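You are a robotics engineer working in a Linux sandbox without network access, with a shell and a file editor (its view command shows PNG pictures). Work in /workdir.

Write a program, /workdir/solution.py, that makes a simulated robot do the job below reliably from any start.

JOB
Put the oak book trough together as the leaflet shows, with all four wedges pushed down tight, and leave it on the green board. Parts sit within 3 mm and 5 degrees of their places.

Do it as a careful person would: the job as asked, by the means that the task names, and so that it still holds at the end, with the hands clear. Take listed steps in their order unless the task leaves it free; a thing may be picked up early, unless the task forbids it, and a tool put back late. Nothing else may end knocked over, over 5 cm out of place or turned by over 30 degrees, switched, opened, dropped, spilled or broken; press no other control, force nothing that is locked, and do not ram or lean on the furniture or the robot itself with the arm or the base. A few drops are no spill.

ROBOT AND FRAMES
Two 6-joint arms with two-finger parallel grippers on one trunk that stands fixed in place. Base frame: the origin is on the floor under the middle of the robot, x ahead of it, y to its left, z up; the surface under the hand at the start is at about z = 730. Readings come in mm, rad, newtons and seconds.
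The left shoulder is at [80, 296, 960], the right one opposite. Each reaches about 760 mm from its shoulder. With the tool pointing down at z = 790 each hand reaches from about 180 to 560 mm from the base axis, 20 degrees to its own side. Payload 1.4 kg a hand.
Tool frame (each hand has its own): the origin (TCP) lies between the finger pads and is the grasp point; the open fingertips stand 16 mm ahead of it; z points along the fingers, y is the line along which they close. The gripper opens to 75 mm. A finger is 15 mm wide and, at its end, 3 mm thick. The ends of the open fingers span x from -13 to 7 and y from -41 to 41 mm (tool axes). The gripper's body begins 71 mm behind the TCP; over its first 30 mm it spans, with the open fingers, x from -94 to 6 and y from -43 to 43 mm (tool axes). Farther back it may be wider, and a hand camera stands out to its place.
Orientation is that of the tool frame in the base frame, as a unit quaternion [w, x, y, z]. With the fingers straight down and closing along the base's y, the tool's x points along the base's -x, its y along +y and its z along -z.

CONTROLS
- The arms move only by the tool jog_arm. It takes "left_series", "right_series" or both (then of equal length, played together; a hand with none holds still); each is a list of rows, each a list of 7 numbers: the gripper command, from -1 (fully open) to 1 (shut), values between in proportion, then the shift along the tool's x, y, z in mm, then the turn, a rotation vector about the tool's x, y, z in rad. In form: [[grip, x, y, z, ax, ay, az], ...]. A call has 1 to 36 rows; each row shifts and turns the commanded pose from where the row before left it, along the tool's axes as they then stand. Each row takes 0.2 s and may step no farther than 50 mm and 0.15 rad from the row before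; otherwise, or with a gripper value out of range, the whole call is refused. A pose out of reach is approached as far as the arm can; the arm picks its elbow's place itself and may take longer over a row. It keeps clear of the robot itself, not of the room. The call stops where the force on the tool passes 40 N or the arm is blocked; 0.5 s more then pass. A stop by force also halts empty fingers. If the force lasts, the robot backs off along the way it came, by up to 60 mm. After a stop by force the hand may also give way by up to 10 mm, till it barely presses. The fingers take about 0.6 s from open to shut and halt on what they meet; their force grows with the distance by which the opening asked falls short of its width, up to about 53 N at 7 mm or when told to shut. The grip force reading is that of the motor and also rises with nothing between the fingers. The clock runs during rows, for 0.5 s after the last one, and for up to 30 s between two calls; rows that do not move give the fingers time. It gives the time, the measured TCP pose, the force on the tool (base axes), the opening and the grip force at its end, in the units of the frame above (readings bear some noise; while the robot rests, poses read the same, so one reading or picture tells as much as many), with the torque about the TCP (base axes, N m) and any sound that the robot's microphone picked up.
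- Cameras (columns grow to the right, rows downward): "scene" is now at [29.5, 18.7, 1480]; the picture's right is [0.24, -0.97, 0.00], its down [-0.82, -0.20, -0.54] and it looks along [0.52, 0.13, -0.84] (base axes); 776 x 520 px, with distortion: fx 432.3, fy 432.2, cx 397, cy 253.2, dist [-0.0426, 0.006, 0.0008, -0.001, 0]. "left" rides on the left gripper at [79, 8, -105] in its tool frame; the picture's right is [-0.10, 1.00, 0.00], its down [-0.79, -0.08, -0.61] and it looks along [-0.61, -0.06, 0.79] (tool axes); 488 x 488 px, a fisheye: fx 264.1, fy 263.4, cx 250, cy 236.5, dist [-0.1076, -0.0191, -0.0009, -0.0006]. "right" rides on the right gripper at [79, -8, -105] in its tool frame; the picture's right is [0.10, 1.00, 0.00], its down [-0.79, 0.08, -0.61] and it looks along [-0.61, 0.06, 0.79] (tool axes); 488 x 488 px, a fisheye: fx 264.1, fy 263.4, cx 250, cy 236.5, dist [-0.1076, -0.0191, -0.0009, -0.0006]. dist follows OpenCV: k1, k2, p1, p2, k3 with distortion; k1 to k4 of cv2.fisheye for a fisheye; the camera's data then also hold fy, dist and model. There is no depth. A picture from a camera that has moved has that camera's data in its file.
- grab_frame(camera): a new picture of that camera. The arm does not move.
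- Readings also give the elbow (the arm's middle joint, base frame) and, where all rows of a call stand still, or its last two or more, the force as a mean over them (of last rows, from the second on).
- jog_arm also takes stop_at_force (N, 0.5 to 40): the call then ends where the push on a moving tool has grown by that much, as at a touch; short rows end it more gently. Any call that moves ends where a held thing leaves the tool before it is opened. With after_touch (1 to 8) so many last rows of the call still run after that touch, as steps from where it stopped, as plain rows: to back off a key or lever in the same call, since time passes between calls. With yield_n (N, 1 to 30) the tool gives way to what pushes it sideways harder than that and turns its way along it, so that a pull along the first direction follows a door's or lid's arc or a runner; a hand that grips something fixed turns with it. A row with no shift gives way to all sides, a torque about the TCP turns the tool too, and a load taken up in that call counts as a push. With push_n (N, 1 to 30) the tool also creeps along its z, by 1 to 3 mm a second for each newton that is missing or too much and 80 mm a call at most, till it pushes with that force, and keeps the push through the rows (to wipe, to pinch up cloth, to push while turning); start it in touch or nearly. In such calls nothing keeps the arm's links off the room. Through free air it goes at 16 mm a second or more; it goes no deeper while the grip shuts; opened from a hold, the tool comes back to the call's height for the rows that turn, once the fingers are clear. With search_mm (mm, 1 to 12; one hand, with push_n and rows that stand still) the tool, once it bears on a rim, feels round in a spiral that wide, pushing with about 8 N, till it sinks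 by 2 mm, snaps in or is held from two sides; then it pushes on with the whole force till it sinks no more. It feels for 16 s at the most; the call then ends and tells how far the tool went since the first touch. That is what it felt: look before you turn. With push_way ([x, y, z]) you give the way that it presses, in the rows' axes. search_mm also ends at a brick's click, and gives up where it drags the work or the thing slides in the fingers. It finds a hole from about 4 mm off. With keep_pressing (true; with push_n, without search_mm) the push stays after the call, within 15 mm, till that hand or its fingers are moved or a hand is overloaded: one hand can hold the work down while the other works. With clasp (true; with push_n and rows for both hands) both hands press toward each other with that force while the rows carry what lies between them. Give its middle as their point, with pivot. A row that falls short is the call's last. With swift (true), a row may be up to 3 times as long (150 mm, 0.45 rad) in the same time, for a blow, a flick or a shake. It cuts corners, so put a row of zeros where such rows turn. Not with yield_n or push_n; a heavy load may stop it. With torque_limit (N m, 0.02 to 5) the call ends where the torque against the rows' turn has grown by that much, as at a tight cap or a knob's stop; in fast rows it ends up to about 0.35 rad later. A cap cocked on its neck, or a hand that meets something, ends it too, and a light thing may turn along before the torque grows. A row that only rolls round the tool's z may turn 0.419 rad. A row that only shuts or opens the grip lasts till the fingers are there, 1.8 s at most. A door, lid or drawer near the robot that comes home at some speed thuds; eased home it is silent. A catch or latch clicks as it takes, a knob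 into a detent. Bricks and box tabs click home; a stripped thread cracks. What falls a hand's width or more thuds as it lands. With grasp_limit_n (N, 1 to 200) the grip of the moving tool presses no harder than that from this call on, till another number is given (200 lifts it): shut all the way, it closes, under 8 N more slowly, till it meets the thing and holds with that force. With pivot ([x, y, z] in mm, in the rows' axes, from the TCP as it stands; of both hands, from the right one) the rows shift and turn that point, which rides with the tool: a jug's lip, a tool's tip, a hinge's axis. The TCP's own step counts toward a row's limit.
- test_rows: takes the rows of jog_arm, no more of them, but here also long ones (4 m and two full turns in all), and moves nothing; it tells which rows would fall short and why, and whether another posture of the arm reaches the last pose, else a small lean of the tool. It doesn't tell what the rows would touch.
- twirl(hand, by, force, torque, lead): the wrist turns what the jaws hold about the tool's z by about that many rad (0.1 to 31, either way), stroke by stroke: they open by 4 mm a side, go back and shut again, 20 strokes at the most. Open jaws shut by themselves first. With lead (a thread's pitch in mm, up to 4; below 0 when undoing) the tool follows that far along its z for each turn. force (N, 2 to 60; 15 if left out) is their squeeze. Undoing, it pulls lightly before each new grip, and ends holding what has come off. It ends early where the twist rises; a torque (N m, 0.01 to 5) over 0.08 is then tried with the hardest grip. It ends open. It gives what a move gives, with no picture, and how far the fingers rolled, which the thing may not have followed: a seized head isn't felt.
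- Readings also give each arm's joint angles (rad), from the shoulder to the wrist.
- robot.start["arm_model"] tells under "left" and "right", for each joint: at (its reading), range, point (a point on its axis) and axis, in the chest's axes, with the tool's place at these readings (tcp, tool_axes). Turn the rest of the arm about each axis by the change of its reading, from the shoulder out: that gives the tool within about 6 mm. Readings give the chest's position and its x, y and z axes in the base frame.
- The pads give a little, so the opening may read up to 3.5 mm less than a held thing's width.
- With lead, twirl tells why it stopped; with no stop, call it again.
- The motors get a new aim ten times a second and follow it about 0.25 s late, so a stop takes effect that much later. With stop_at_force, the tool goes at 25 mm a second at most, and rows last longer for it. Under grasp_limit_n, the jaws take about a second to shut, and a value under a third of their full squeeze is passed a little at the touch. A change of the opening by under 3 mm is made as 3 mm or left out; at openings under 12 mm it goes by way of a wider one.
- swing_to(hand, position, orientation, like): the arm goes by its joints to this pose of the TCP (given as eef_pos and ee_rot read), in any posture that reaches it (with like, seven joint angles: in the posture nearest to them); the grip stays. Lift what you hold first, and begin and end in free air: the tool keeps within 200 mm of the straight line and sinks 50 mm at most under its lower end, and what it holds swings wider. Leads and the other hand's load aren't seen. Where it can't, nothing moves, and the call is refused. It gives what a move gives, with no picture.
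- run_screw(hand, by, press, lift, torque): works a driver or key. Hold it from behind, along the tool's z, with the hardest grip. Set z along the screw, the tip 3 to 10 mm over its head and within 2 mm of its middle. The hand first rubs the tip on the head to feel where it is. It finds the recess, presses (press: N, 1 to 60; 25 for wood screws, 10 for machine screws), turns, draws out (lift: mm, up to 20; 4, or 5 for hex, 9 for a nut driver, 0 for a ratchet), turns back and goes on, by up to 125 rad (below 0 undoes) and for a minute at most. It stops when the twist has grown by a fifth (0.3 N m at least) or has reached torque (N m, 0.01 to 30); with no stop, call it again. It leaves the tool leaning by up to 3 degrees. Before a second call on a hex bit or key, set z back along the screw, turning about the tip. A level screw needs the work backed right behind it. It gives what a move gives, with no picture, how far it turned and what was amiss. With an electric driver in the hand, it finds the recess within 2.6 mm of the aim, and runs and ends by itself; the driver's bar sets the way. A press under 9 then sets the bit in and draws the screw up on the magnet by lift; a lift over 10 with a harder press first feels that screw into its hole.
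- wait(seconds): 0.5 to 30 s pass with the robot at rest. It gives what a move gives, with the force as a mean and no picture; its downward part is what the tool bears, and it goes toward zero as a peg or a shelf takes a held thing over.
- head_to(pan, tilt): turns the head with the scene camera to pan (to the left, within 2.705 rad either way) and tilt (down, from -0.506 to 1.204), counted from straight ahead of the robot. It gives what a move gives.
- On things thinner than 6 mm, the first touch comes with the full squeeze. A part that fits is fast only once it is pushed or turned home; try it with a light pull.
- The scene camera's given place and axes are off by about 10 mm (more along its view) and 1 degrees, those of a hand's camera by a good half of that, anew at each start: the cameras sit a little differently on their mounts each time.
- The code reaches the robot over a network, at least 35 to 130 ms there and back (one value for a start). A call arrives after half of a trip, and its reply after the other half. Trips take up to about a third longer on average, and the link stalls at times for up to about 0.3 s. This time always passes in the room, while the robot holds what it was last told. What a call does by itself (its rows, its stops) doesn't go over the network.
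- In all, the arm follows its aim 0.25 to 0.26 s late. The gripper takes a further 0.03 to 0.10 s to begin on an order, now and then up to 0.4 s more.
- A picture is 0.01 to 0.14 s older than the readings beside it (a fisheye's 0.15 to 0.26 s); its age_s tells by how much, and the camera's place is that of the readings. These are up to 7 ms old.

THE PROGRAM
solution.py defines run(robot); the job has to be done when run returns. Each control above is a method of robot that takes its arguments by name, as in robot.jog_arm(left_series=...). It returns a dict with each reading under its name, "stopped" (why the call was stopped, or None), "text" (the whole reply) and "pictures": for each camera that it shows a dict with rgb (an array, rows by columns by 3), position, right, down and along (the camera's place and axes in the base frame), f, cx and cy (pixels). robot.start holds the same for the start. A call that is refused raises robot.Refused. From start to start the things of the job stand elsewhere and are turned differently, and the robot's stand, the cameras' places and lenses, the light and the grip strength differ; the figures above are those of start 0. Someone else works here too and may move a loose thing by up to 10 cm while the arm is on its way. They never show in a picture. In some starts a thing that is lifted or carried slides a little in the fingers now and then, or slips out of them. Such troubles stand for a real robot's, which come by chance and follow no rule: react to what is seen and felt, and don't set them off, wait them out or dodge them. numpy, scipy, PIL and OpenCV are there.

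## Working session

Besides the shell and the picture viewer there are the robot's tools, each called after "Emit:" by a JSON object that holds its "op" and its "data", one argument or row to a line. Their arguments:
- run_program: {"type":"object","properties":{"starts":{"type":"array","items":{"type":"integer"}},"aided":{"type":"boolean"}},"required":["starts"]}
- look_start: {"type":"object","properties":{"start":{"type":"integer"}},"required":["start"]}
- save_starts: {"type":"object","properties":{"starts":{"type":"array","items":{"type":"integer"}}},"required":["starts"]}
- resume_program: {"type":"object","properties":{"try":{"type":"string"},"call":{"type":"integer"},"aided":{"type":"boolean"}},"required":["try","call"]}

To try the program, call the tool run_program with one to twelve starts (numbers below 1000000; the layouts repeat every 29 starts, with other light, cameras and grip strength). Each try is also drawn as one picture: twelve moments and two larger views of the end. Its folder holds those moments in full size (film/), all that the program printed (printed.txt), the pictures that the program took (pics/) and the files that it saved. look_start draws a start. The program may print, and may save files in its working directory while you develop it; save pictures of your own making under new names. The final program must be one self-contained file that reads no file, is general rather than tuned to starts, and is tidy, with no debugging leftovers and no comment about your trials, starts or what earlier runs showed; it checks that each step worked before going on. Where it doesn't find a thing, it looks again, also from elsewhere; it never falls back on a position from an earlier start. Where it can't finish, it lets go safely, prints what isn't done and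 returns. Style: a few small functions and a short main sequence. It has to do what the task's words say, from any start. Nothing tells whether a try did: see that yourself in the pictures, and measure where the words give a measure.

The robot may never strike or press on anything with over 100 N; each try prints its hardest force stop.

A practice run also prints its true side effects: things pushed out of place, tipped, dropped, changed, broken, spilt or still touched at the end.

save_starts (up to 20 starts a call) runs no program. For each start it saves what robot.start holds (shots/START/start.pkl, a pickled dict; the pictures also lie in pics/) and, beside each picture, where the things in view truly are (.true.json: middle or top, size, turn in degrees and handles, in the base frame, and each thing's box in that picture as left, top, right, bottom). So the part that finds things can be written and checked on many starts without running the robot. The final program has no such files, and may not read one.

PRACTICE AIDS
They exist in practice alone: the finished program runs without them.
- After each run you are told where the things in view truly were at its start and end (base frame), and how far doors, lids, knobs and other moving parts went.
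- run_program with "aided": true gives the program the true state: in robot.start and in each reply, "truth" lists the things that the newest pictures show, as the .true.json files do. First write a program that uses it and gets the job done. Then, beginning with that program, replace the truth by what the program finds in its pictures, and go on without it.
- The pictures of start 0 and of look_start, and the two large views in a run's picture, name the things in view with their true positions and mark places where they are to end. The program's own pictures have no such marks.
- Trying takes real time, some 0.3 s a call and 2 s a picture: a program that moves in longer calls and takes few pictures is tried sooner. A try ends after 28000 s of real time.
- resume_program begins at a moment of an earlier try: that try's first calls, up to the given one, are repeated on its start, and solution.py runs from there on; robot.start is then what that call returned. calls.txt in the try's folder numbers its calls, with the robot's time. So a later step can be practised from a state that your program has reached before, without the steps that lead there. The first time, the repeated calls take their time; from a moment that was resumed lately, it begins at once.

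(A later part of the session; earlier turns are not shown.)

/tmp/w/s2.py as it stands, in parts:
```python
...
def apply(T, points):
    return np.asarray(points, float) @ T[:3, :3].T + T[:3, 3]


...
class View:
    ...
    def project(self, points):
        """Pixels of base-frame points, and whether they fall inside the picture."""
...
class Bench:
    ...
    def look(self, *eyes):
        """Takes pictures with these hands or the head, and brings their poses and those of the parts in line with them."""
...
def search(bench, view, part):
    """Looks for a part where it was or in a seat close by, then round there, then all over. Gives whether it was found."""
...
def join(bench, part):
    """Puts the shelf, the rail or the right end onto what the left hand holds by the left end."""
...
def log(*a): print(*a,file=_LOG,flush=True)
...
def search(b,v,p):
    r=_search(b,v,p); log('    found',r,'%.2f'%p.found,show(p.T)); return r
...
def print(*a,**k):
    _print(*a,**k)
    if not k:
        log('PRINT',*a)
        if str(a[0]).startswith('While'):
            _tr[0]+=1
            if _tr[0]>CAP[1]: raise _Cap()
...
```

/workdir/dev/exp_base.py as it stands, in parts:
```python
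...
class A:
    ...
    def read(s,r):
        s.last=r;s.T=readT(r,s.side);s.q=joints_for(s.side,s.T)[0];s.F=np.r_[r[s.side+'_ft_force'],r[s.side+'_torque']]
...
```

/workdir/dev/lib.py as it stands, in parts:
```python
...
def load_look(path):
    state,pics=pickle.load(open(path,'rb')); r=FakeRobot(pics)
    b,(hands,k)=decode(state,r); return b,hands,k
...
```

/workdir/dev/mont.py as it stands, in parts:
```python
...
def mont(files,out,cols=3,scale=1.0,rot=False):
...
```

```bash
cd /workdir; cut -c1-200 runs/042_start145/log.txt | sed -n 260,455p | grep -E "ws\+1|PRINT|push" | head -90; cat dev/mont.py; grep -n "wedge" runs/042_start145/truth.txt | sed -n 1,400p | awk '$0 ~ /3[5-9][0-9]\. +[34][0-9][0-9]\./' | head -50
```

```text
       tilt 5.6 s L-0.7 [-1.5 -2.8] ws+1 11.2
    push 18.2 moved [-0.22 -0.03 -0.3 ] 
       tilt 6.3 s L-0.3 [-1.9  0.7] ws+1 11.2
    push 14.1 moved [-0.49 -0.93 -0.85] 
       tilt 6.3 s L-0.5 [-2.2  0.7] ws+1 10.7
    push 18.2 moved [-0.4  -1.45 -1.22] 
       tilt 6.3 s L-0.6 [-2.   0.7] ws+1 10.0
PRINT While wedging the shelf on the left: the wedge does not go down
       tilt 6.4 s L-0.2 [-2.2  1.6] ws+1 10.9
       tilt 6.7 s L-0.3 [-1.8  2.3] ws+1 10.9
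    push 9.1 moved [-0.6   0.7   0.16] 
       tilt 6.1 s L-0.4 [-2.  -0.3] ws+1 11.2
    push 14.1 moved [-0.15 -0.59 -0.18] 
       tilt 6.1 s L-0.2 [-1.9 -0.2] ws+1 11.5
    push 18.2 moved [ 0.46 -0.02 -0.8 ] 
       tilt 5.8 s L-0.5 [-2.1 -1.2] ws+1 11.4
    push 14.1 moved [-0.34 -1.47 -0.63] 
       tilt 6.1 s L-0.5 [-2.2  0.1] ws+1 11.0
    push 18.2 moved [-0.31 -0.93 -1.06] 
       tilt 6.4 s L-0.3 [-2.5  1.6] ws+1 10.4
PRINT While wedging the shelf on the left: the wedge does not go down
       tilt 6.5 s L-0.0 [-2.9  1.9] ws+1 11.1
       tilt 6.6 s L-0.1 [-2.7  2.4] ws+1 11.1
    push 9.1 moved [-0.31 -0.17  0.1 ] 
       tilt 6.3 s L-0.4 [-2.   0.9] ws+1 11.2
    push 14.1 moved [ 0.06  0.08 -0.31] 
       tilt 6.3 s L-0.4 [-1.9  1. ] ws+1 11.4
    push 18.2 moved [-0.14 -0.41 -0.47] 
       tilt 6.6 s L-0.2 [-2.4  2.9] ws+1 11.4
    push 14.1 moved [-0.06 -0.44 -0.68] 
       tilt 6.6 s L-0.4 [-2.5  2.7] ws+1 11.0
    push 18.2 moved [-0.2  -0.85 -0.97] 
       tilt 6.5 s L-0.2 [-2.8  2.6] ws+1 10.5
PRINT While wedging the shelf on the left: the wedge does not go down
       tilt 6.5 s L0.1 [-2.8  2.7] ws+1 11.2
       tilt 6.8 s L-0.1 [-2.   3.7] ws+1 11.1
    push 9.1 moved [-0.13  0.05  0.08] 
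       tilt 6.3 s L-0.4 [-2.1  1.7] ws+1 11.2
    push 14.1 moved [-0.4  -0.82 -0.06] 
       tilt 6.5 s L-0.2 [-2.2  2.6] ws+1 11.6
    push 18.2 moved [-0.26 -0.34 -0.59] 
       tilt 6.4 s L-0.2 [-2.2  2.6] ws+1 11.5
    push 14.1 moved [ 0.03  0.42 -0.82] 
       tilt 6.6 s L-0.3 [-2.7  3.5] ws+1 11.1
    push 18.2 moved [ 0.07  0.03 -1.19] 
       tilt 6.4 s L-0.3 [-2.4  2.8] ws+1 10.5
PRINT While wedging the shelf on the left: the wedge does not go down
       tilt 6.4 s L0.2 [-2.5  2.7] ws+1 11.0
       tilt 6.5 s L0.1 [-2.7  2.2] ws+1 11.0
    push 9.1 moved [ 0.17 -0.09 -0.1 ] 
       tilt 6.7 s L0.0 [-2.1  3.7] ws+1 6.7
    push 14.1 moved [-0.3  -0.09 -0.11] 
       tilt 6.9 s L-0.0 [-2.   4.3] ws+1 6.5
    push 18.2 moved [-0.29  0.92 -0.15] 
       tilt 6.8 s L-0.1 [-2.   3.9] ws+1 6.3
    push 14.1 moved [ 0.4  -0.81 -0.34] 
       tilt 6.7 s L-0.0 [-2.3  3.5] ws+1 5.9
    push 18.2 moved [-0.22 -0.54 -1.17] 
       tilt 6.3 s L-0.1 [-1.9  2.2] ws+1 5.3
PRINT While wedging the shelf on the left: the wedge does not go down
       tilt 6.6 s L0.2 [-1.9  3.1] ws+1 6.1
       tilt 6.7 s L0.1 [-2.2  2.9] ws+1 6.1
    push 9.1 moved [-0.12 -0.41  0.12] 
       tilt 6.5 s L-0.3 [-2.2  2. ] ws+1 11.1
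    push 14.1 moved [-0.35 -0.48  0.32] 
       tilt 6.3 s L-0.3 [-2.6  1.6] ws+1 11.5
    push 18.2 moved [-0.02 -0.14 -0.  ] 
       tilt 6.5 s L-0.1 [-2.6  2.9] ws+1 11.7
    push 14.1 moved [-0.09 -0.65 -0.68] 
       tilt 6.3 s L-0.5 [-2.8  2.4] ws+1 11.2
    push 18.2 moved [-0.06 -0.8  -1.08] 
       tilt 6.5 s L-0.3 [-2.7  3.3] ws+1 10.7
PRINT While wedging the shelf on the left: the wedge does not go down
import sys
from PIL import Image, ImageDraw
def mont(files,out,cols=3,scale=1.0,rot=False):
    ims=[Image.open(f).convert('RGB') if isinstance(f,str) else Image.fromarray(f) for f in files]
    if rot: ims=[i.rotate(180) for i in ims]
    ims=[i.resize((int(i.width*scale),int(i.height*scale)),Image.LANCZOS) for i in ims]
    w=max(i.width for i in ims);h=max(i.height for i in ims)
    W=Image.new('RGB',(w*min(cols,len(ims)),h*((len(ims)+cols-1)//cols)))
    for k,(i,f) in enumerate(zip(ims,files)):
        W.paste(i,((k%cols)*w,(k//cols)*h))
        ImageDraw.Draw(W).text(((k%cols)*w+3,(k//cols)*h+3),f.split('/')[-1] if isinstance(f,str) else str(k),fill=(255,255,0))
    W.save(out)
if __name__=='__main__':
    mont(sys.argv[4:],sys.argv[1],int(sys.argv[2]),float(sys.argv[3]))
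80:53 291.9 dark wedge [376. 403. 849.] [17.0, 8.0, 64.0] -69.0
81:54 294.4 dark wedge [377. 379. 829.] [17.0, 8.0, 64.0] -69.0
82:55 296.8 dark wedge [384. 373. 826.] [17.0, 8.0, 64.0] -69.0
84:56 308.9 dark wedge [385. 374. 822.] [17.0, 8.0, 64.0] -69.0
87:57 316.0 dark wedge [383. 374. 815.] [17.0, 8.0, 64.0] -70.0
90:58 324.1 dark wedge [383. 373. 794.] [17.0, 8.0, 64.0] -68.0
93:59 332.1 dark wedge [383. 375. 793.] [17.0, 8.0, 64.0] -68.0
95:60 340.0 dark wedge [382. 375. 793.] [17.0, 8.0, 64.0] -68.0
97:61 351.6 dark wedge [382. 375. 792.] [17.0, 8.0, 64.0] -68.0
99:62 363.2 dark wedge [382. 375. 790.] [17.0, 8.0, 64.0] -68.0
100:63 374.5 dark wedge [382. 375. 791.] [17.0, 8.0, 64.0] -68.0
107:67 396.3 dark wedge [381. 375. 790.] [17.0, 8.0, 64.0] -67.0
111:69 412.0 dark wedge [381. 376. 789.] [17.0, 8.0, 64.0] -67.0
114:70 423.4 dark wedge [380. 377. 789.] [17.0, 8.0, 64.0] -67.0
115:71 434.7 dark wedge [380. 377. 788.] [17.0, 8.0, 64.0] -67.0
119:77 469.8 dark wedge [380. 378. 789.] [17.0, 8.0, 64.0] -67.0
122:78 477.5 dark wedge [379. 380. 789.] [17.0, 8.0, 64.0] -67.0
124:79 488.7 dark wedge [379. 380. 788.] [17.0, 8.0, 64.0] -66.0
127:80 499.9 dark wedge [378. 381. 788.] [17.0, 8.0, 64.0] -66.0
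130:81 505.6 dark wedge [378. 380. 788.] [17.0, 8.0, 64.0] -66.0
132:85 528.1 dark wedge [378. 380. 789.] [17.0, 8.0, 64.0] -66.0
136:86 535.8 dark wedge [377. 381. 789.] [17.0, 8.0, 64.0] -66.0
139:88 554.9 dark wedge [377. 381. 788.] [17.0, 8.0, 64.0] -65.0
141:89 566.0 dark wedge [376. 382. 788.] [17.0, 8.0, 64.0] -65.0
144:94 595.0 dark wedge [376. 382. 789.] [17.0, 8.0, 64.0] -65.0
147:95 602.5 dark wedge [375. 384. 789.] [17.0, 8.0, 64.0] -65.0
150:96 610.2 dark wedge [374. 385. 789.] [17.0, 8.0, 64.0] -65.0
153:97 621.3 dark wedge [374. 386. 788.] [17.0, 8.0, 64.0] -64.0
154:98 632.5 dark wedge [373. 386. 788.] [17.0, 8.0, 64.0] -64.0
158:103 660.6 dark wedge [372. 386. 789.] [17.0, 8.0, 64.0] -64.0
162:104 668.1 dark wedge [372. 387. 789.] [17.0, 8.0, 64.0] -64.0
165:105 676.0 dark wedge [372. 388. 789.] [17.0, 8.0, 64.0] -64.0
169:107 698.7 dark wedge [370. 389. 788.] [17.0, 8.0, 64.0] -64.0
172:108 704.5 dark wedge [371. 388. 789.] [17.0, 8.0, 64.0] -64.0
175:113 724.0 dark wedge [370. 388. 789.] [17.0, 8.0, 64.0] -64.0
176:116 738.0 dark wedge [370. 387. 788.] [17.0, 8.0, 64.0] -64.0
178:117 745.1 dark wedge [370. 387. 787.] [17.0, 8.0, 64.0] -64.0
182:122 775.4 dark wedge [369. 387. 788.] [17.0, 8.0, 64.0] -63.0
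184:123 782.9 dark wedge [369. 387. 789.] [17.0, 8.0, 64.0] -63.0
```

```bash
cd /workdir; R=runs/042_start145; python3 dev/mont.py /tmp/m.png 2 0.8 $R/v057_left.jpg $R/v058_left.jpg $R/v064_left.jpg $R/v073_left.jpg; ls $R/film
```

```text
00_0s.png
01_42s.png
02_83s.png
03_133s.png
04_167s.png
05_240s.png
06_332s.png
07_443s.png
08_565s.png
09_641s.png
10_745s.png
11_813s.png
```

View /tmp/m.png

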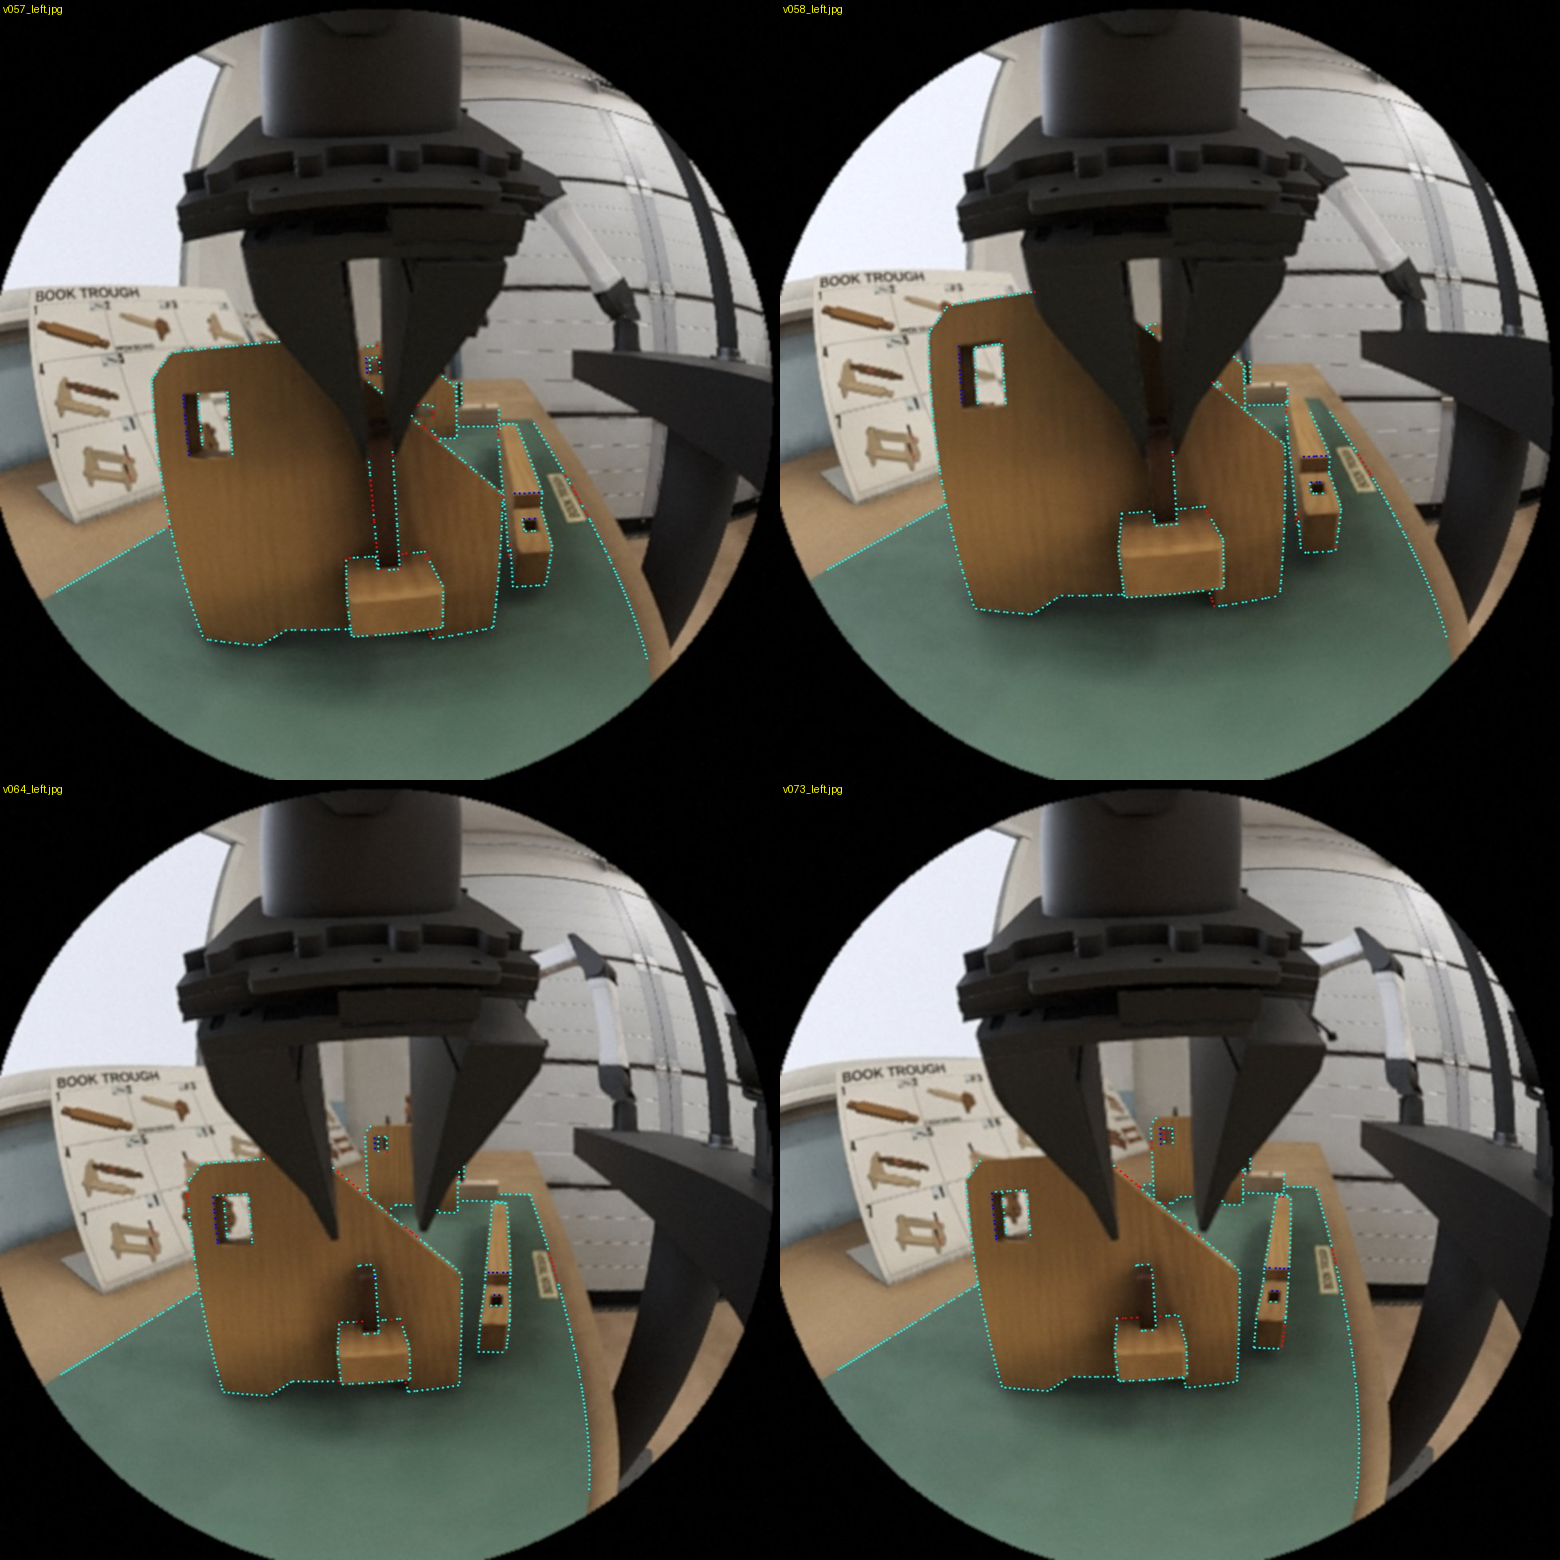

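```bash
cd /workdir; R=runs/042_start145; awk '$1=="left" && $2>316 && $2<365' $R/joints.txt | python3 -c "
import sys,numpy as np
np.set_printoptions(precision=3,suppress=True,linewidth=200)
for l in sys.stdin:
    v=np.array(l.split()[1:],float); print(v[0],'q',v[7:13],'d',(v[1:7]-v[7:13]),'F',v[13:16],'T',v[16:19],v[19:])
"; cat src/d_kin.py; grep -n "t=3[3-4]" $R/calls.txt | head; sed -n 150,165p $R/calls.txt | cut -c1-200
```

```text
319.8 q [-0.502  0.462  1.951  0.864  0.79  -1.737] d [ 0.003  0.038  0.019 -0.054  0.055 -0.009] F [-2.  -0.1  8.5] T [-0.02  0.12 -0.06] [ 6.9 53.2]
321.0 q [-0.503  0.461  1.949  0.872  0.784 -1.738] d [ 0.001  0.001  0.002 -0.009  0.004  0.001] F [-2.3 -2.9  0.4] T [ 0.11  0.01 -0.03] [ 6.9 53. ]
322.8 q [-0.5    0.463  1.953  0.865  0.793 -1.738] d [ 0.006  0.054  0.033 -0.02   0.066 -0.002] F [ 1.6  1.8 13.6] T [ 0.08  0.12 -0.05] [ 6.9 53.3]
324.1 q [-0.502  0.464  1.95   0.87   0.784 -1.741] d [ 0.002  0.     0.003 -0.007  0.007  0.003] F [0.3 0.4 0.5] T [ 0.12  0.02 -0.06] [ 6.9 53. ]
325.6 q [-0.505  0.461  1.948  0.876  0.791 -1.742] d [ 0.003 -0.005 -0.004  0.006 -0.009 -0.   ] F [-0.2 -2.7 -1.7] T [0.18 0.06 0.02] [ 6.9 53.2]
327.8 q [-0.501  0.463  1.953  0.863  0.796 -1.741] d [ 0.004  0.036  0.021 -0.058  0.047 -0.004] F [0.  1.4 9.2] T [-0.01  0.11 -0.07] [ 6.9 53.4]
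328.9 q [-0.503  0.461  1.952  0.869  0.79  -1.742] d [ 0.002  0.002  0.001 -0.007  0.004 -0.   ] F [-0.4 -1.5  1.4] T [ 0.12  0.01 -0.05] [ 6.9 53.3]
330.7 q [-0.502  0.466  1.954  0.863  0.799 -1.744] d [ 0.012  0.072  0.048 -0.031  0.1   -0.   ] F [-0.4  1.7 18.2] T [0.02 0.09 0.03] [ 6.9 52.4]
332.1 q [-0.504  0.463  1.953  0.867  0.79  -1.744] d [ 0.002  0.004  0.001 -0.005  0.007 -0.001] F [-1.9 -1.1  0.5] T [ 0.15  0.03 -0.03] [ 6.9 53.1]
333.5 q [-0.504  0.463  1.951  0.872  0.791 -1.744] d [ 0.    -0.008 -0.004  0.008 -0.003 -0.001] F [ 0.5 -0.5 -1.3] T [0.17 0.   0.01] [ 6.9 52.7]
335.7 q [-0.503  0.46   1.96   0.853  0.798 -1.734] d [ 0.002  0.035  0.019 -0.053  0.047 -0.004] F [-3.3 -0.3  8.9] T [ 0.09  0.07 -0.08] [ 6.9 52.9]
336.9 q [-0.504  0.459  1.958  0.86   0.791 -1.736] d [ 0.002  0.002  0.002 -0.008  0.004  0.   ] F [-1.6 -0.3  0.3] T [ 0.16  0.07 -0.03] [ 6.9 53.4]
338.6 q [-0.5    0.463  1.962  0.852  0.804 -1.736] d [ 0.012  0.088  0.056 -0.034  0.124 -0.003] F [-1.4  1.3 21.5] T [ 0.01  0.07 -0.04] [ 6.9 53. ]
340.0 q [-0.502  0.46   1.961  0.854  0.792 -1.736] d [ 0.001  0.004  0.001 -0.003  0.01  -0.   ] F [-1.3 -1.2  1.6] T [ 0.12 -0.04 -0.01] [ 6.9 53. ]
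341.4 q [-0.503  0.461  1.958  0.861  0.793 -1.738] d [ 0.001 -0.009 -0.002  0.006 -0.002  0.   ] F [ 1.5  0.8 -1.3] T [0.09 0.03 0.  ] [ 6.9 52.9]
343.6 q [-0.503  0.461  1.96   0.851  0.8   -1.734] d [ 0.002  0.031  0.023 -0.055  0.043 -0.004] F [-0.5  1.   8.6] T [ 0.09  0.1  -0.12] [ 6.9 52.8]
344.8 q [-0.504  0.457  1.963  0.851  0.795 -1.731] d [ 0.001  0.005 -0.003 -0.002  0.003 -0.003] F [-1.2 -2.6  1.2] T [ 0.14  0.08 -0.01] [ 6.9 53.2]
350.2 q [-0.501  0.464  1.965  0.847  0.801 -1.735] d [ 0.01   0.07   0.049 -0.03   0.102  0.002] F [ 1.2  2.3 18.2] T [ 0.08  0.05 -0.01] [ 6.9 53.2]
351.6 q [-0.505  0.463  1.962  0.852  0.791 -1.736] d [ 0.004  0.002  0.003 -0.006  0.007  0.   ] F [-0.7 -2.   1.4] T [0.14 0.06 0.  ] [ 6.9 52.6]
353.2 q [-0.503  0.46   1.963  0.852  0.796 -1.732] d [-0.002 -0.005 -0.006  0.013 -0.006 -0.005] F [ 0.3  0.  -0.7] T [0.12 0.01 0.02] [ 6.9 53.3]
355.2 q [-0.506  0.463  1.964  0.844  0.794 -1.734] d [ 0.003  0.028  0.019 -0.049  0.05   0.003] F [-1.5  0.8  9.5] T [ 0.15 -0.01 -0.16] [ 6.9 53. ]
356.4 q [-0.507  0.461  1.967  0.844  0.789 -1.732] d [ 0.001  0.004 -0.003 -0.001  0.003 -0.003] F [-1.1 -0.7  0.8] T [ 0.17  0.06 -0.07] [ 6.9 52.7]
361.8 q [-0.506  0.468  1.972  0.84   0.795 -1.734] d [ 0.015  0.085  0.056 -0.035  0.131 -0.   ] F [-0.8  3.9 21.6] T [ 0.04  0.01 -0.02] [ 6.9 53.3]
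363.2 q [-0.509  0.466  1.965  0.848  0.783 -1.739] d [ 0.003  0.002  0.006 -0.009  0.01   0.004] F [-1.  -2.   1.6] T [ 0.13 -0.01 -0.03] [ 6.9 53.3]


# ---------------------------------------------------------------- the arms' geometry

SIDES = {"left": 1, "right": -1}
JOINTS = [0, 1, 3, 4, 5, 6]
LOW, HIGH = np.array([-2.58, -1.53, 0.035, -1.53, 0.035, -2.05]), np.array([3.01, 2.05, 3.05, 1.53, 3.1, 2.05])
UPPER_ARM, FOREARM, CRANK, WRIST = 264.0, np.hypot(60, 245), np.arctan2(60, 245), 74.0
WRIST_TO_TCP = np.array([44.0, 0.0, 166.3])


def tool(yaw=0.0, pitch=0.0):
    """Fingers down and closing along y; then swung forward by pitch and round by yaw (degrees)."""
    return spin(Z, yaw) @ spin(Y, 180 - pitch)


def links(side, q):
    """Poses of the elbow, the forearm's end, the wrist and the tool."""
    s = SIDES[side]
    elbow = pose((60, 300 * s, 960), -s * q[0] * Z) @ pose((20, 0, 0), q[1] * Y) @ shift(z=UPPER_ARM)
    forearm = elbow @ pose(turn=(q[2] - CRANK) * Y) @ shift(z=FOREARM)
    wrist = forearm @ pose(turn=(q[3] + CRANK) * Y) @ pose((0, 0, WRIST), s * (np.pi / 2 - q[4]) * X)
    return elbow, forearm, wrist, wrist @ pose(turn=-s * q[5] * Z) @ pose(WRIST_TO_TCP)


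def joints_for(side, T):
    """Joint angles for a tool pose, and how far they stay from the arm's limits (below 0: out of reach)."""
    s = SIDES[side]
    x, y, z = apply(T, -WRIST_TO_TCP) - (60, 300 * s, 960)
    azimuth = np.arctan2(y, x)
    R = pose(turn=-azimuth * Z)[:3, :3] @ T[:3, :3]
    pitch = np.arctan2(R[0, 2], R[2, 2]) % (2 * np.pi)
    ahead, up = np.hypot(x, y) - 20 - WRIST * np.sin(pitch), z - WRIST * np.cos(pitch)
    stretch = (ahead ** 2 + up ** 2 - UPPER_ARM ** 2 - FOREARM ** 2) / (2 * UPPER_ARM * FOREARM)
    bend = np.arccos(np.clip(stretch, -1, 1))
    shoulder = np.arctan2(ahead, up) - np.arctan2(FOREARM * np.sin(bend), UPPER_ARM + FOREARM * np.cos(bend))
    q = np.array([-s * azimuth, shoulder, bend + CRANK, pitch - shoulder - bend - CRANK,
                  np.arccos(-s * R[1, 2]), -s * np.arctan2(R[1, 0], R[1, 1])])
    return q, min((q - LOW).min(), (HIGH - q).min(), 0.98 - stretch)
150 201.2 s jog_arm
151 202.2 s jog_arm
152 203.1 s jog_arm
153 204.1 s jog_arm
154 204.2 s grab_frame
155 205.7 s jog_arm
156 207.3 s jog_arm
157 207.3 s grab_frame
158 208.7 s jog_arm
159 208.8 s grab_frame
160 210.5 s jog_arm
161 211.7 s jog_arm
162 211.7 s grab_frame
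163 213.1 s jog_arm
164 214.4 s jog_arm
165 216.2 s jog_arm
```

```bash
cd /workdir; for r in runs/04[02]_*; do echo -n "$r: "; awk '/^drive left hand shelf/{n++} n==1 && /ws\+1/{printf "%s ", $NF} /^release/ && n==1{exit}' $r/log.txt; grep -m1 "choose lay_by" $r/log.txt | cut -c1-90; done
```

```text
runs/040_start122: -0.6 -1.4   choose lay_by [424.04 350.36 740.     0.     0.    20.89] 1.00 (0.1s)
runs/040_start124: 1.7 0.5   choose lay_by [525.74 280.28 740.     0.     0.    10.19] 1.00 (0.0s)
runs/040_start126: -1.3 -2.2   choose lay_by [472.5  203.65 740.     0.     0.     0.04] 1.00 (0.0s)
runs/040_start130: -0.5 -1.7   choose lay_by [411.93 275.07 740.     0.     0.    11.65] 1.00 (0.0s)
runs/040_start131: -0.4 -1.3   choose lay_by [388.09 275.54 740.     0.     0.    11.22] 1.00 (0.0s)
runs/040_start132: 1.5 -0.4   choose lay_by [490.78 219.07 740.     0.     0.     0.88] 1.00 (0.0s)
runs/040_start133: 1.4 0.2   choose lay_by [599.31 234.94 740.     0.     0.    10.66] 1.00 (0.0s)
runs/040_start134: 4.9 3.9 3.1 2.8 2.3   choose lay_by [455.96 282.11 740.     0.     0.    10.66] 1.00 (0.0s)
runs/040_start135: 0.4 -0.6   choose lay_by [451.   350.65 740.     0.     0.    20.42] 1.00 (0.1s)
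runs/040_start136: -1.1 -2.0   choose lay_by [443.25 217.54 740.     0.     0.    -0.81] 1.00 (0.0s)
runs/040_start137: 0.3 -0.8   choose lay_by [453.23 212.38 740.     0.     0.     9.14] 1.00 (0.0s)
runs/040_start138: 5.8 4.6 3.6 3.3 3.0   choose lay_by [494.07 168.45 740.     0.     0.    -1.92] 1.00 (0.0s)
runs/042_start139: runs/042_start140: 0.4 -1.5   choose lay_by [420.11 300.35 740.     0.     0.    10.91] 1.00 (0.1s)
runs/042_start141: 2.9 1.6 1.0   choose lay_by [491.18 167.05 740.     0.     0.    -0.78] 1.00 (0.0s)
runs/042_start142: runs/042_start143: -1.1 -2.1   choose lay_by [395.48 252.48 740.     0.     0.     9.07] 1.00 (0.0s)
runs/042_start144: 8.8 7.5 6.6 6.1 5.5   choose lay_by [487.54 204.82 740.     0.     0.    -0.62] 1.00 (0.0s)
runs/042_start145: 16.7 15.5 14.6 13.4 12.3   choose lay_by [407.31 373.2  740.     0.     0.    21.44] 1.00 (0.1s)
runs/042_start146: -0.1 -1.4   choose lay_by [478.06 182.82 740.     0.     0.    -0.76] 1.00 (0.0s)
runs/042_start147: -0.4 -1.6   choose lay_by [471.84 229.2  740.     0.     0.     0.91] 1.00 (0.0s)
runs/042_start148: 3.7 2.4 1.5 0.7   choose lay_by [442.68 290.57 740.     0.     0.    11.31] 1.00 (0.0s)
runs/042_start149: 2.1 0.8   choose lay_by [463.14 211.36 740.     0.     0.    -0.37] 1.00 (0.0s)
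runs/042_start150: 2.7 1.3 0.4   choose lay_by [460.68 214.16 740.     0.     0.     1.38] 1.00 (0.0s)
```

```bash
cd /workdir; cat > /tmp/h1.py <<'E'
import glob,re,collections
out=collections.defaultdict(list)
for r in sorted(glob.glob('runs/03[3-9]_*')+glob.glob('runs/04*_*')):
    try: L=open(r+'/log.txt').read().split('\n')
    except: continue
    s=int(r.split('start')[1]); seq=[]; cur=None
    for l in L:
        m=re.match(r'drive (\w+) hand (\w+)',l)
        if m: key='w%s%s'%(m[2][0],'+1' if m[1]=='left' else '-1'); cur=[key]; seq.append(cur)
        elif l.startswith(('release','PRINT')): cur=None
        elif cur and (m:=re.search(re.escape(cur[0])+r' (-?[\d.]+)',l)): cur.append(float(m[1]))
    out[s%29].append('%s '%r[5:].replace('_start','/')+' | '.join('%s %s'%(c[0][1:3],'%.0f>%.0f'%(c[1],c[-1]) if len(c)>1 else '') for c in seq[:9]))
for k in sorted(out):
    for o in out[k]: print(k,o)
E
python3 /tmp/h1.py; cut -c1-170 runs/042_start145/log.txt | sed -n 1,45p | grep -E "INJECT|found|take|look 1[0-3] "
```

```text
0 033/58 s+ 0>-1 | r+ 0>-4 | s- 2>-1 | r- 1>-3 | s+ -1>-2 | r+ -3>-4
0 034/87 
0 035/87 
0 036/87 
0 038/116 s+ 0>-1 | r+ 0>-5 | s- 0>-1 | r- -3>-4 | s+ -1>-2 | r+ -3>-4
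0 042/145 s+ 17>12 | s+ 12>10 | s+ 11>10 | s+ 11>10 | s+ 11>10 | s+ 11>10 | s+ 7>5 | s+ 11>11
1 033/59 s+ 1>0
1 034/88 s+ -0>-1
1 038/117 s+ 2>0 | r+ 2>-1 | s- 1>-1 | r- -4>-5 | s+ -1>-2 | r+ -3>-4
1 042/146 s+ -0>-1 | r+ 3>-1
2 034/89 s+ -0>-2
2 038/118 s+ 1>-0 | r+ 1>-4 | s- 3>-0 | r- -0>-4 | s+ 2>1 | r+ -2>-3
2 039/118 s+ -1>-2 | r+ 1>-4 | s- 5>0 | r- -2>-4 | s+ -1>-2 | r+ -3>-4
2 042/147 s+ -0>-2 | r+ -2>-5
3 034/90 s+ -0>-2
3 038/119 s+ -1>-2 | r+ 2>-4 | s- 0>-1 | r- -2>-4 | s+ -1>-2 | r+ -2>-3
3 042/148 s+ 4>1 | r+ -3>-5
4 034/91 
4 038/120 s+ 1>-1 | r+ 3>3 | s- 2>-0 | r- -1>-3 | s+ -1>-2 | r+ -3>-4
4 042/149 s+ 2>1 | r+ 2>-6
5 034/92 
5 039/121 s+ 0>-1 | r+ 5>-3 | s- 1>-1 | r- -2>-4 | s+ 0>-1 | r+ -3>-3
5 042/150 s+ 3>0 | r+ 2>1
6 033/64 s+ -0>-1 | r+ 2>-4 | s- 1>-1 | r- -1>-3 | s+ -0>-1 | r+ -2>-3
6 034/93 
6 039/122 
6 040/122 s+ -1>-1 | r+ 1>-4 | s- 2>-0 | r- -1>-3 | s+ -1>-2 | r+ -3>-4
7 034/94 
7 039/123 s+ 1>-0 | r+ 4>-2 | s- 2>-1 | r- -2>-4 | s+ 0>-1 | r+ -2>-4
8 033/66 s+ -0>-1 | r+ 5>-4 | s- 0>-1 | r- -3>-4 | s+ 1>-0 | r+ -3>-3
8 034/95 
8 039/124 
8 040/124 s+ 2>0 | r+ 5>-5 | s- 2>-1 | r- -2>-5 | s+ -1>-2 | r+ -3>-4
9 034/96 
9 039/125 s+ -1>-2 | r+ 2>-3 | s- 2>-1 | r- -1>-4 | s+ -1>-2 | r+ -2>-4
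10 037/97 s+ 5>2 | r+ 2>-2
10 039/126 s+ 1>-0 | r+ 2>-4 | s- 0>-1 | r- -1>-4 | s+ 0>-0 | r+ -2>-3
10 040/126 s+ -1>-2 | r+ 3>0 | s- 0>-1 | r- -3>-4 | s+ -2>-3 | r+ -2>-3
11 033/69 
11 037/98 s+ 0>-2 | r+ -2>-5 | s- 2>-1 | r- 1>-4 | s+ -1>-2 | r+ -3>-4
11 039/127 s+ 1>-1 | r+ 2>-4 | s- 1>-1 | r- 1>-2 | s+ -1>-2 | r+ -3>-4
12 037/99 s+ 4>0 | r+ 1>1 | s- 3>-0 | r- 1>-3 | s+ 1>-0 | r+ -3>-4
12 039/128 s+ 2>-0 | r+ 3>2 | s- 2>-0 | r- 4>4 | r- -2>-3 | s+ -1>-2 | r+ -2>-3
13 037/100 s+ 6>2 | r+ 3>2
13 039/129 s+ 2>0 | r+ 3>-4 | s- 3>-1 | r- -0>-4 | s+ -1>-2 | r+ -2>-3
14 037/101 s+ 3>1 | r+ 4>-3 | s- -0>-1 | r- -1>-4 | s+ -1>-2 | r+ -3>-4
14 040/130 s+ -0>-2 | r+ 5>4 | r+ 3>-0 | s- 1>-1 | r- -2>-4 | s+ 0>-1 | r+ -3>-3
15 033/73 s+ -1>-2 | r+ 1>-5 | s- 1>-1 | r- -3>-4
15 037/102 s+ -0>-2 | r+ 2>-4 | s- 1>-1 | r- -3>-4 | s+ -1>-1 | r+ -2>-3
15 040/131 s+ -0>-1 | r+ 6>-4 | s- 2>-1 | r- -0>-4 | s+ 6>4 | s+ -1>-1 | r+ -2>-3
16 037/103 s+ 0>-1 | r+ 3>-3 | s- 1>-1 | r- -1>-5 | s+ -0>-1 | r+ -3>-4
16 040/132 s+ 2>-0 | r+ 6>1 | s- 0>-1 | r- -1>-4 | s+ -1>-2 | r+ -2>-4
17 033/75 s+ 0>-1 | r+ 3>-4
17 037/104 s+ -0>-1 | r+ 1>-6 | s- 4>0 | r- 3>-2 | s+ 1>-1 | r+ -2>-3
17 040/133 s+ 1>0 | r+ 6>5 | r+ 4>-4 | s- 3>-0 | r- 0>-3 | s+ -1>-2 | r+ -2>-3
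18 033/76 s+ 0>-2 | r+ -2>-4 | s- 0>-1 | r- -0>-3 | s+ 1>-0 | r+ -2>-3
18 037/105 s+ -0>-1 | r+ -2>-5 | s- 1>-2 | r- -1>-4 | s+ -1>-2 | r+ -2>-3
18 040/134 s+ 5>2 | r+ 3>2 | s- 3>-0 | r- 0>-3 | s+ -1>-2 | r+ -3>-3
19 037/106 s+ 0>-1 | r+ 3>2 | s- 3>-1 | r- -2>-4 | s+ 1>-0 | r+ -3>-4
19 040/135 s+ 0>-1 | r+ -1>-5
19 041/135 
20 033/78 s+ -0>-2 | r+ 2>-5 | s- 2>-1 | r- -3>-4 | s+ -1>-2 | r+ -2>-3
20 037/107 
20 040/136 s+ -1>-2 | r+ 5>2 | s- 1>-1 | r- -3>-4 | s+ -1>-2 | r+ -3>-4
21 037/108 s+ 1>-1 | r+ 4>-4 | s- 3>-1 | r- -2>-4 | s+ -1>-2 | r+ -3>-4
21 040/137 s+ 0>-1
22 033/80 s+ 3>1 | r+ 1>-4 | s- -0>-2 | r- -1>-3 | s+ -1>-2 | r+ -3>-3
22 038/109 
22 039/109 s+ 0>-1 | r+ 1>-4 | s- 0>-1 | r- -1>-5 | s+ -1>-2 | r+ -3>-4
22 040/138 s+ 6>3 | r+ 4>3 | r+ 3>-2 | s- 0>-1 | r- -0>-4 | s+ -1>-2 | r+ -3>-4
23 033/81 s+ 1>-2 | r+ 2>-4 | s- 2>-1 | r- -1>-4 | s+ -1>-1 | r+ -3>-4
23 038/110 s+ 0>-1 | r+ 2>-3 | s- 1>-1 | r- 1>-3 | s+ -1>-2 | r+ -2>-3
23 042/139 
24 038/111 s+ -0>-1 | r+ 0>-4 | s- 0>-1 | r- -3>-4 | s+ 1>-0 | r+ -3>-5
24 042/140 s+ 0>-2 | r+ 8>-3
25 038/112 s+ 10>7 | s+ 0>-1 | r+ -1>-4 | s- 4>-1 | r- 3>-0 | s+ -1>-2 | r+ -3>-3
25 042/141 s+ 3>1 | r+ -1>-4
26 033/84 s+ 1>-1 | r+ 1>-4 | s- 0>-1 | r- -2>-4 | s+ -0>-1 | r+ -2>-3
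26 038/113 s+ 2>1 | r+ -0>-3 | s- 0>-1 | r- -2>-4 | s+ -0>-1 | r+ -2>-3
26 042/142 
27 034/85 
27 038/114 s+ 2>1 | r+ 3>2 | s- -0>-2 | r- -2>-4 | s+ -1>-2 | r+ -3>-4
27 042/143 s+ -1>-2 | r+ 2>-5
28 034/86 
28 038/115 s+ -0>-1 | r+ 0>-1
28 039/115 s+ -0>-2 | r+ 2>-4 | s- 1>-1 | r- -0>-4 | s+ -1>-2 | r+ -2>-4
28 042/144 s+ 9>6 | s+ -0>-2 | r+ 3>2
    found True 1.00 [462.31 175.37 749.     0.     0.     1.45]
    found True 0.99 [321.75 171.59 762.     0.     0.     1.38]
    found True 1.00 [451.26 420.43 740.     0.     0.     1.79]
    found True 0.90 [463.66 -70.28 740.     0.     0.     1.24]
    found True 0.98 [ 435.49 -161.53  740.      0.      0.      1.34]
take right hand shelf
take left hand end
INJECT drop ('shelf', 'right', 0) 6 10 [369.65 189.   869.23   3.15  -2.27   0.9 ]
PRINT While putting the shelf on: the arm was stopped: INJECTED ('shelf', 'right', 0)
    found True 0.90 [394.12 175.38 756.63   0.82   0.01   3.22]
```

```bash
cd /workdir; R=runs/042_start145; cut -c1-170 $R/log.txt | sed -n 28,60p; grep shelf $R/truth.txt | head -20; ls $R/pics | head -30; cat dev/lib.py | head -40
```

```text
  look 6 t=60 (0.2s) 0.99 l[ 0.7 -1.3  1.4  0.2  0.1  0.2] s0.97/141 r1.00/35 e0.99/152
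  look 7 t=63 (0.2s) 0.99 l[ 0.6 -1.2 -0.4 -0.   0.2 -0.1] s0.98/133 e1.00/86
  look 8 t=67 (0.2s) 0.99 l[-0.   0.   0.1 -0.   0.   0.2] s0.98/135 e1.00/96
bring_together shelf
  choose bring_together [391.82 392.81 740.     0.     0.     1.44] 0.60 (2.0s)
  choose make_way  1.00 (0.0s)
INJECT drop ('shelf', 'right', 0) 6 10 [369.65 189.   869.23   3.15  -2.27   0.9 ]
PRINT While putting the shelf on: the arm was stopped: INJECTED ('shelf', 'right', 0)
recover False
park right hand
set_aside left hand
release left hand
  look 9 t=87 (0.6s) 0.89 l[-6.8 -8.1  8.1  0.3  0.7  0.3] s0.93/119 r0.00/18 e0.88/89 e0.81/21
park left hand
find_again
search shelf
    found True 0.90 [394.12 175.38 756.63   0.82   0.01   3.22]
join shelf
  choose best_grasp [   0.    -25.      9.   -104.09  104.09   37.89] 1.00 (0.0s)
take right hand shelf
  choose come_near [ 395.53  150.3   830.27 -106.82  100.97   39.74] 1.00 (0.0s)
  look 10 t=100 (0.8s) 0.82 r[-0.8 -5.1  7.7 -0.5  0.8 -1.2] s1.00/206 r0.52/174 e0.89/93
  look 11 t=105 (0.4s) 0.87 r[ 1.  -0.9 -0.6 -0.3  0.3  0.1] s0.96/214 r0.63/152 e1.00/67
  look 12 t=109 (0.2s) 0.89 r[-0.1 -0.1 -0.3  0.1  0.1  0.7] s0.94/165 r0.74/95 e0.98/61
lift right hand 25
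  look 13 t=112 (0.3s) 0.95 r[-4.3  1.1 -3.2  0.1 -0.5 -0.9] s0.96/160 r0.92/99 e0.96/54
  choose best_grasp [-18.   0.  98.   0. 145.   0.] 1.00 (0.0s)
take left hand end
  choose come_near [399.42 419.   922.09   2.47 145.66  -0.62] 1.00 (0.0s)
  look 14 t=117 (0.2s) 0.92 l[ 4.2  6.5 -4.2 -0.2 -0.6 -0.3] s0.94/121 r0.60/15 e0.88/171
  look 15 t=120 (0.2s) 0.97 l[-0.2  1.8 -3.  -0.2 -0.4 -0.1] s0.97/128 r1.00/30 e0.92/84
  look 16 t=124 (0.2s) 0.97 l[ 1.4 -1.6 -0.   0.1  0.2 -0. ] s0.94/109 e1.00/86
  look 17 t=128 (0.2s) 0.99 l[ 0.2 -0.1  0.1  0.   0.1  0.1] s0.95/104 e1.00/94
0 11.0 trough shelf [467. 171. 749.] [328.0, 58.0, 18.0] -88.0
4 52.0 trough shelf [465. 169. 761.] [328.0, 58.0, 18.0] -88.0
5 57.0 trough shelf [464. 169. 761.] [328.0, 58.0, 18.0] -88.0
8 67.2 trough shelf [464. 169. 762.] [328.0, 58.0, 18.0] -88.0
9 87.1 trough shelf [403. 175. 749.] [328.0, 58.0, 18.0] -87.0
13 112.1 trough shelf [400. 172. 759.] [328.0, 58.0, 18.0] -87.0
14 117.0 trough shelf [400. 172. 760.] [328.0, 58.0, 18.0] -87.0
18 133.0 trough shelf [400. 172. 761.] [328.0, 58.0, 18.0] -87.0
21 139.7 trough shelf [379. 174. 766.] [328.0, 58.0, 18.0] -87.0
22 149.3 trough shelf [385. 189. 781.] [328.0, 58.0, 18.0] -88.0
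23 154.0 trough shelf [385. 189. 780.] [328.0, 58.0, 18.0] -88.0
24 166.6 trough shelf [381. 197. 781.] [328.0, 58.0, 18.0] -89.0
25 169.2 trough shelf [385. 209. 779.] [328.0, 58.0, 18.0] -88.0
26 171.2 trough shelf [384. 222. 779.] [328.0, 58.0, 18.0] -88.0
27 173.5 trough shelf [384. 235. 779.] [328.0, 58.0, 18.0] -87.0
28 175.8 trough shelf [383. 243. 780.] [328.0, 58.0, 18.0] -88.0
30 182.2 trough shelf [383. 242. 775.] [328.0, 58.0, 18.0] -88.0
31 191.2 trough shelf [383. 243. 775.] [328.0, 58.0, 18.0] -88.0
34 204.1 trough shelf [382. 243. 775.] [328.0, 58.0, 18.0] -88.0
41 235.9 trough shelf [382. 243. 774.] [328.0, 58.0, 18.0] -88.0
000_left.json
000_left.png
000_right.json
000_right.png
000_scene.json
000_scene.png
006_scene.json
006_scene.png
007_left.json
007_left.png
009_right.json
009_right.png
013_right.json
013_right.png
017_right.json
017_right.png
024_right.json
024_right.png
029_right.json
029_right.png
032_right.json
032_right.png
036_left.json
036_left.png
039_left.json
039_left.png
043_left.json
043_left.png
048_left.json
048_left.png
import glob, pickle, sys, json, time
sys.path.insert(0,'/workdir/dev')
from mont import mont
for _f in sorted(glob.glob('/workdir/src/[a-y]_*.py'))+['/workdir/dev/dbg.py','/workdir/dev/calib.py']:
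    exec(compile(open(_f).read(),_f,'exec'))
def truth_things(tr):
    out=[]
    for t in tr:
        k={'green board':'board','trough shelf':'shelf','trough rail':'rail','trough end':'end','dark wedge':'wedge','wedge block':'block'}.get(t['name'])
        if k:
            c=np.array(t.get('centre',t.get('top')),float); c[2]={'board':740,'shelf':749,'rail':762,'end':740,'wedge':745,'block':740}[k]
            out.append(Thing(k,pose(c,[0,0,np.radians(t['yaw']+90)]),SHAPES[k]))
    return out
class FakeRobot:
    def __init__(s,pics): s.pics={n:{**p,'rgb':cv2.imdecode(p['rgb'],1)} for n,p in pics}
    def grab_frame(s,camera): return {'pictures':s.pics}
def load_look(path):
    state,pics=pickle.load(open(path,'rb')); r=FakeRobot(pics)
    b,(hands,k)=decode(state,r); return b,hands,k
def draw(b,hands,out='/tmp/a.png',scale=2,crop=None):
    ims=[overlay(b.view(getattr(h,'camera',h)),[b.board]+b.parts,b.blockers(),scale)[::-1,::-1] for h in hands]
    if crop: ims=[im[crop[1]*scale:crop[3]*scale,crop[0]*scale:crop[2]*scale] for im in ims]
    mont([np.ascontiguousarray(i) for i in ims],out,2)
```

```bash
cd /workdir; cat > /tmp/h2.py <<'E'
import sys; sys.path.insert(0,'dev')
from lib import *
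ims=[]
for n in (1,2,10,11,21,24):
    b,hands,k=load_look('runs/042_start145/k%03d.pkl'%n); b.look(*hands)
    v=b.views[0]; s=b.shelf
    xs,ys=np.meshgrid(np.arange(-170,170,0.25),np.arange(-32,32,0.25))
    P=apply(s.T,np.stack([ys,xs,np.full_like(xs,9)],-1).reshape(-1,3))
    px,ins=v.project(P)
    im=cv2.remap(v.lens['rgb'],px[:,0].reshape(xs.shape).astype(np.float32),px[:,1].reshape(xs.shape).astype(np.float32),cv2.INTER_CUBIC)
    g=im.astype(np.float32); g=(g-cv2.GaussianBlur(g,(0,0),20))*3+cv2.GaussianBlur(g,(0,0),20)
    ims.append(g.clip(0,255).astype(np.uint8))
mont(ims,'/tmp/m.png',1,0.8)
E
OMP_NUM_THREADS=1 python3 /tmp/h2.py
```

```text
(no output)
```

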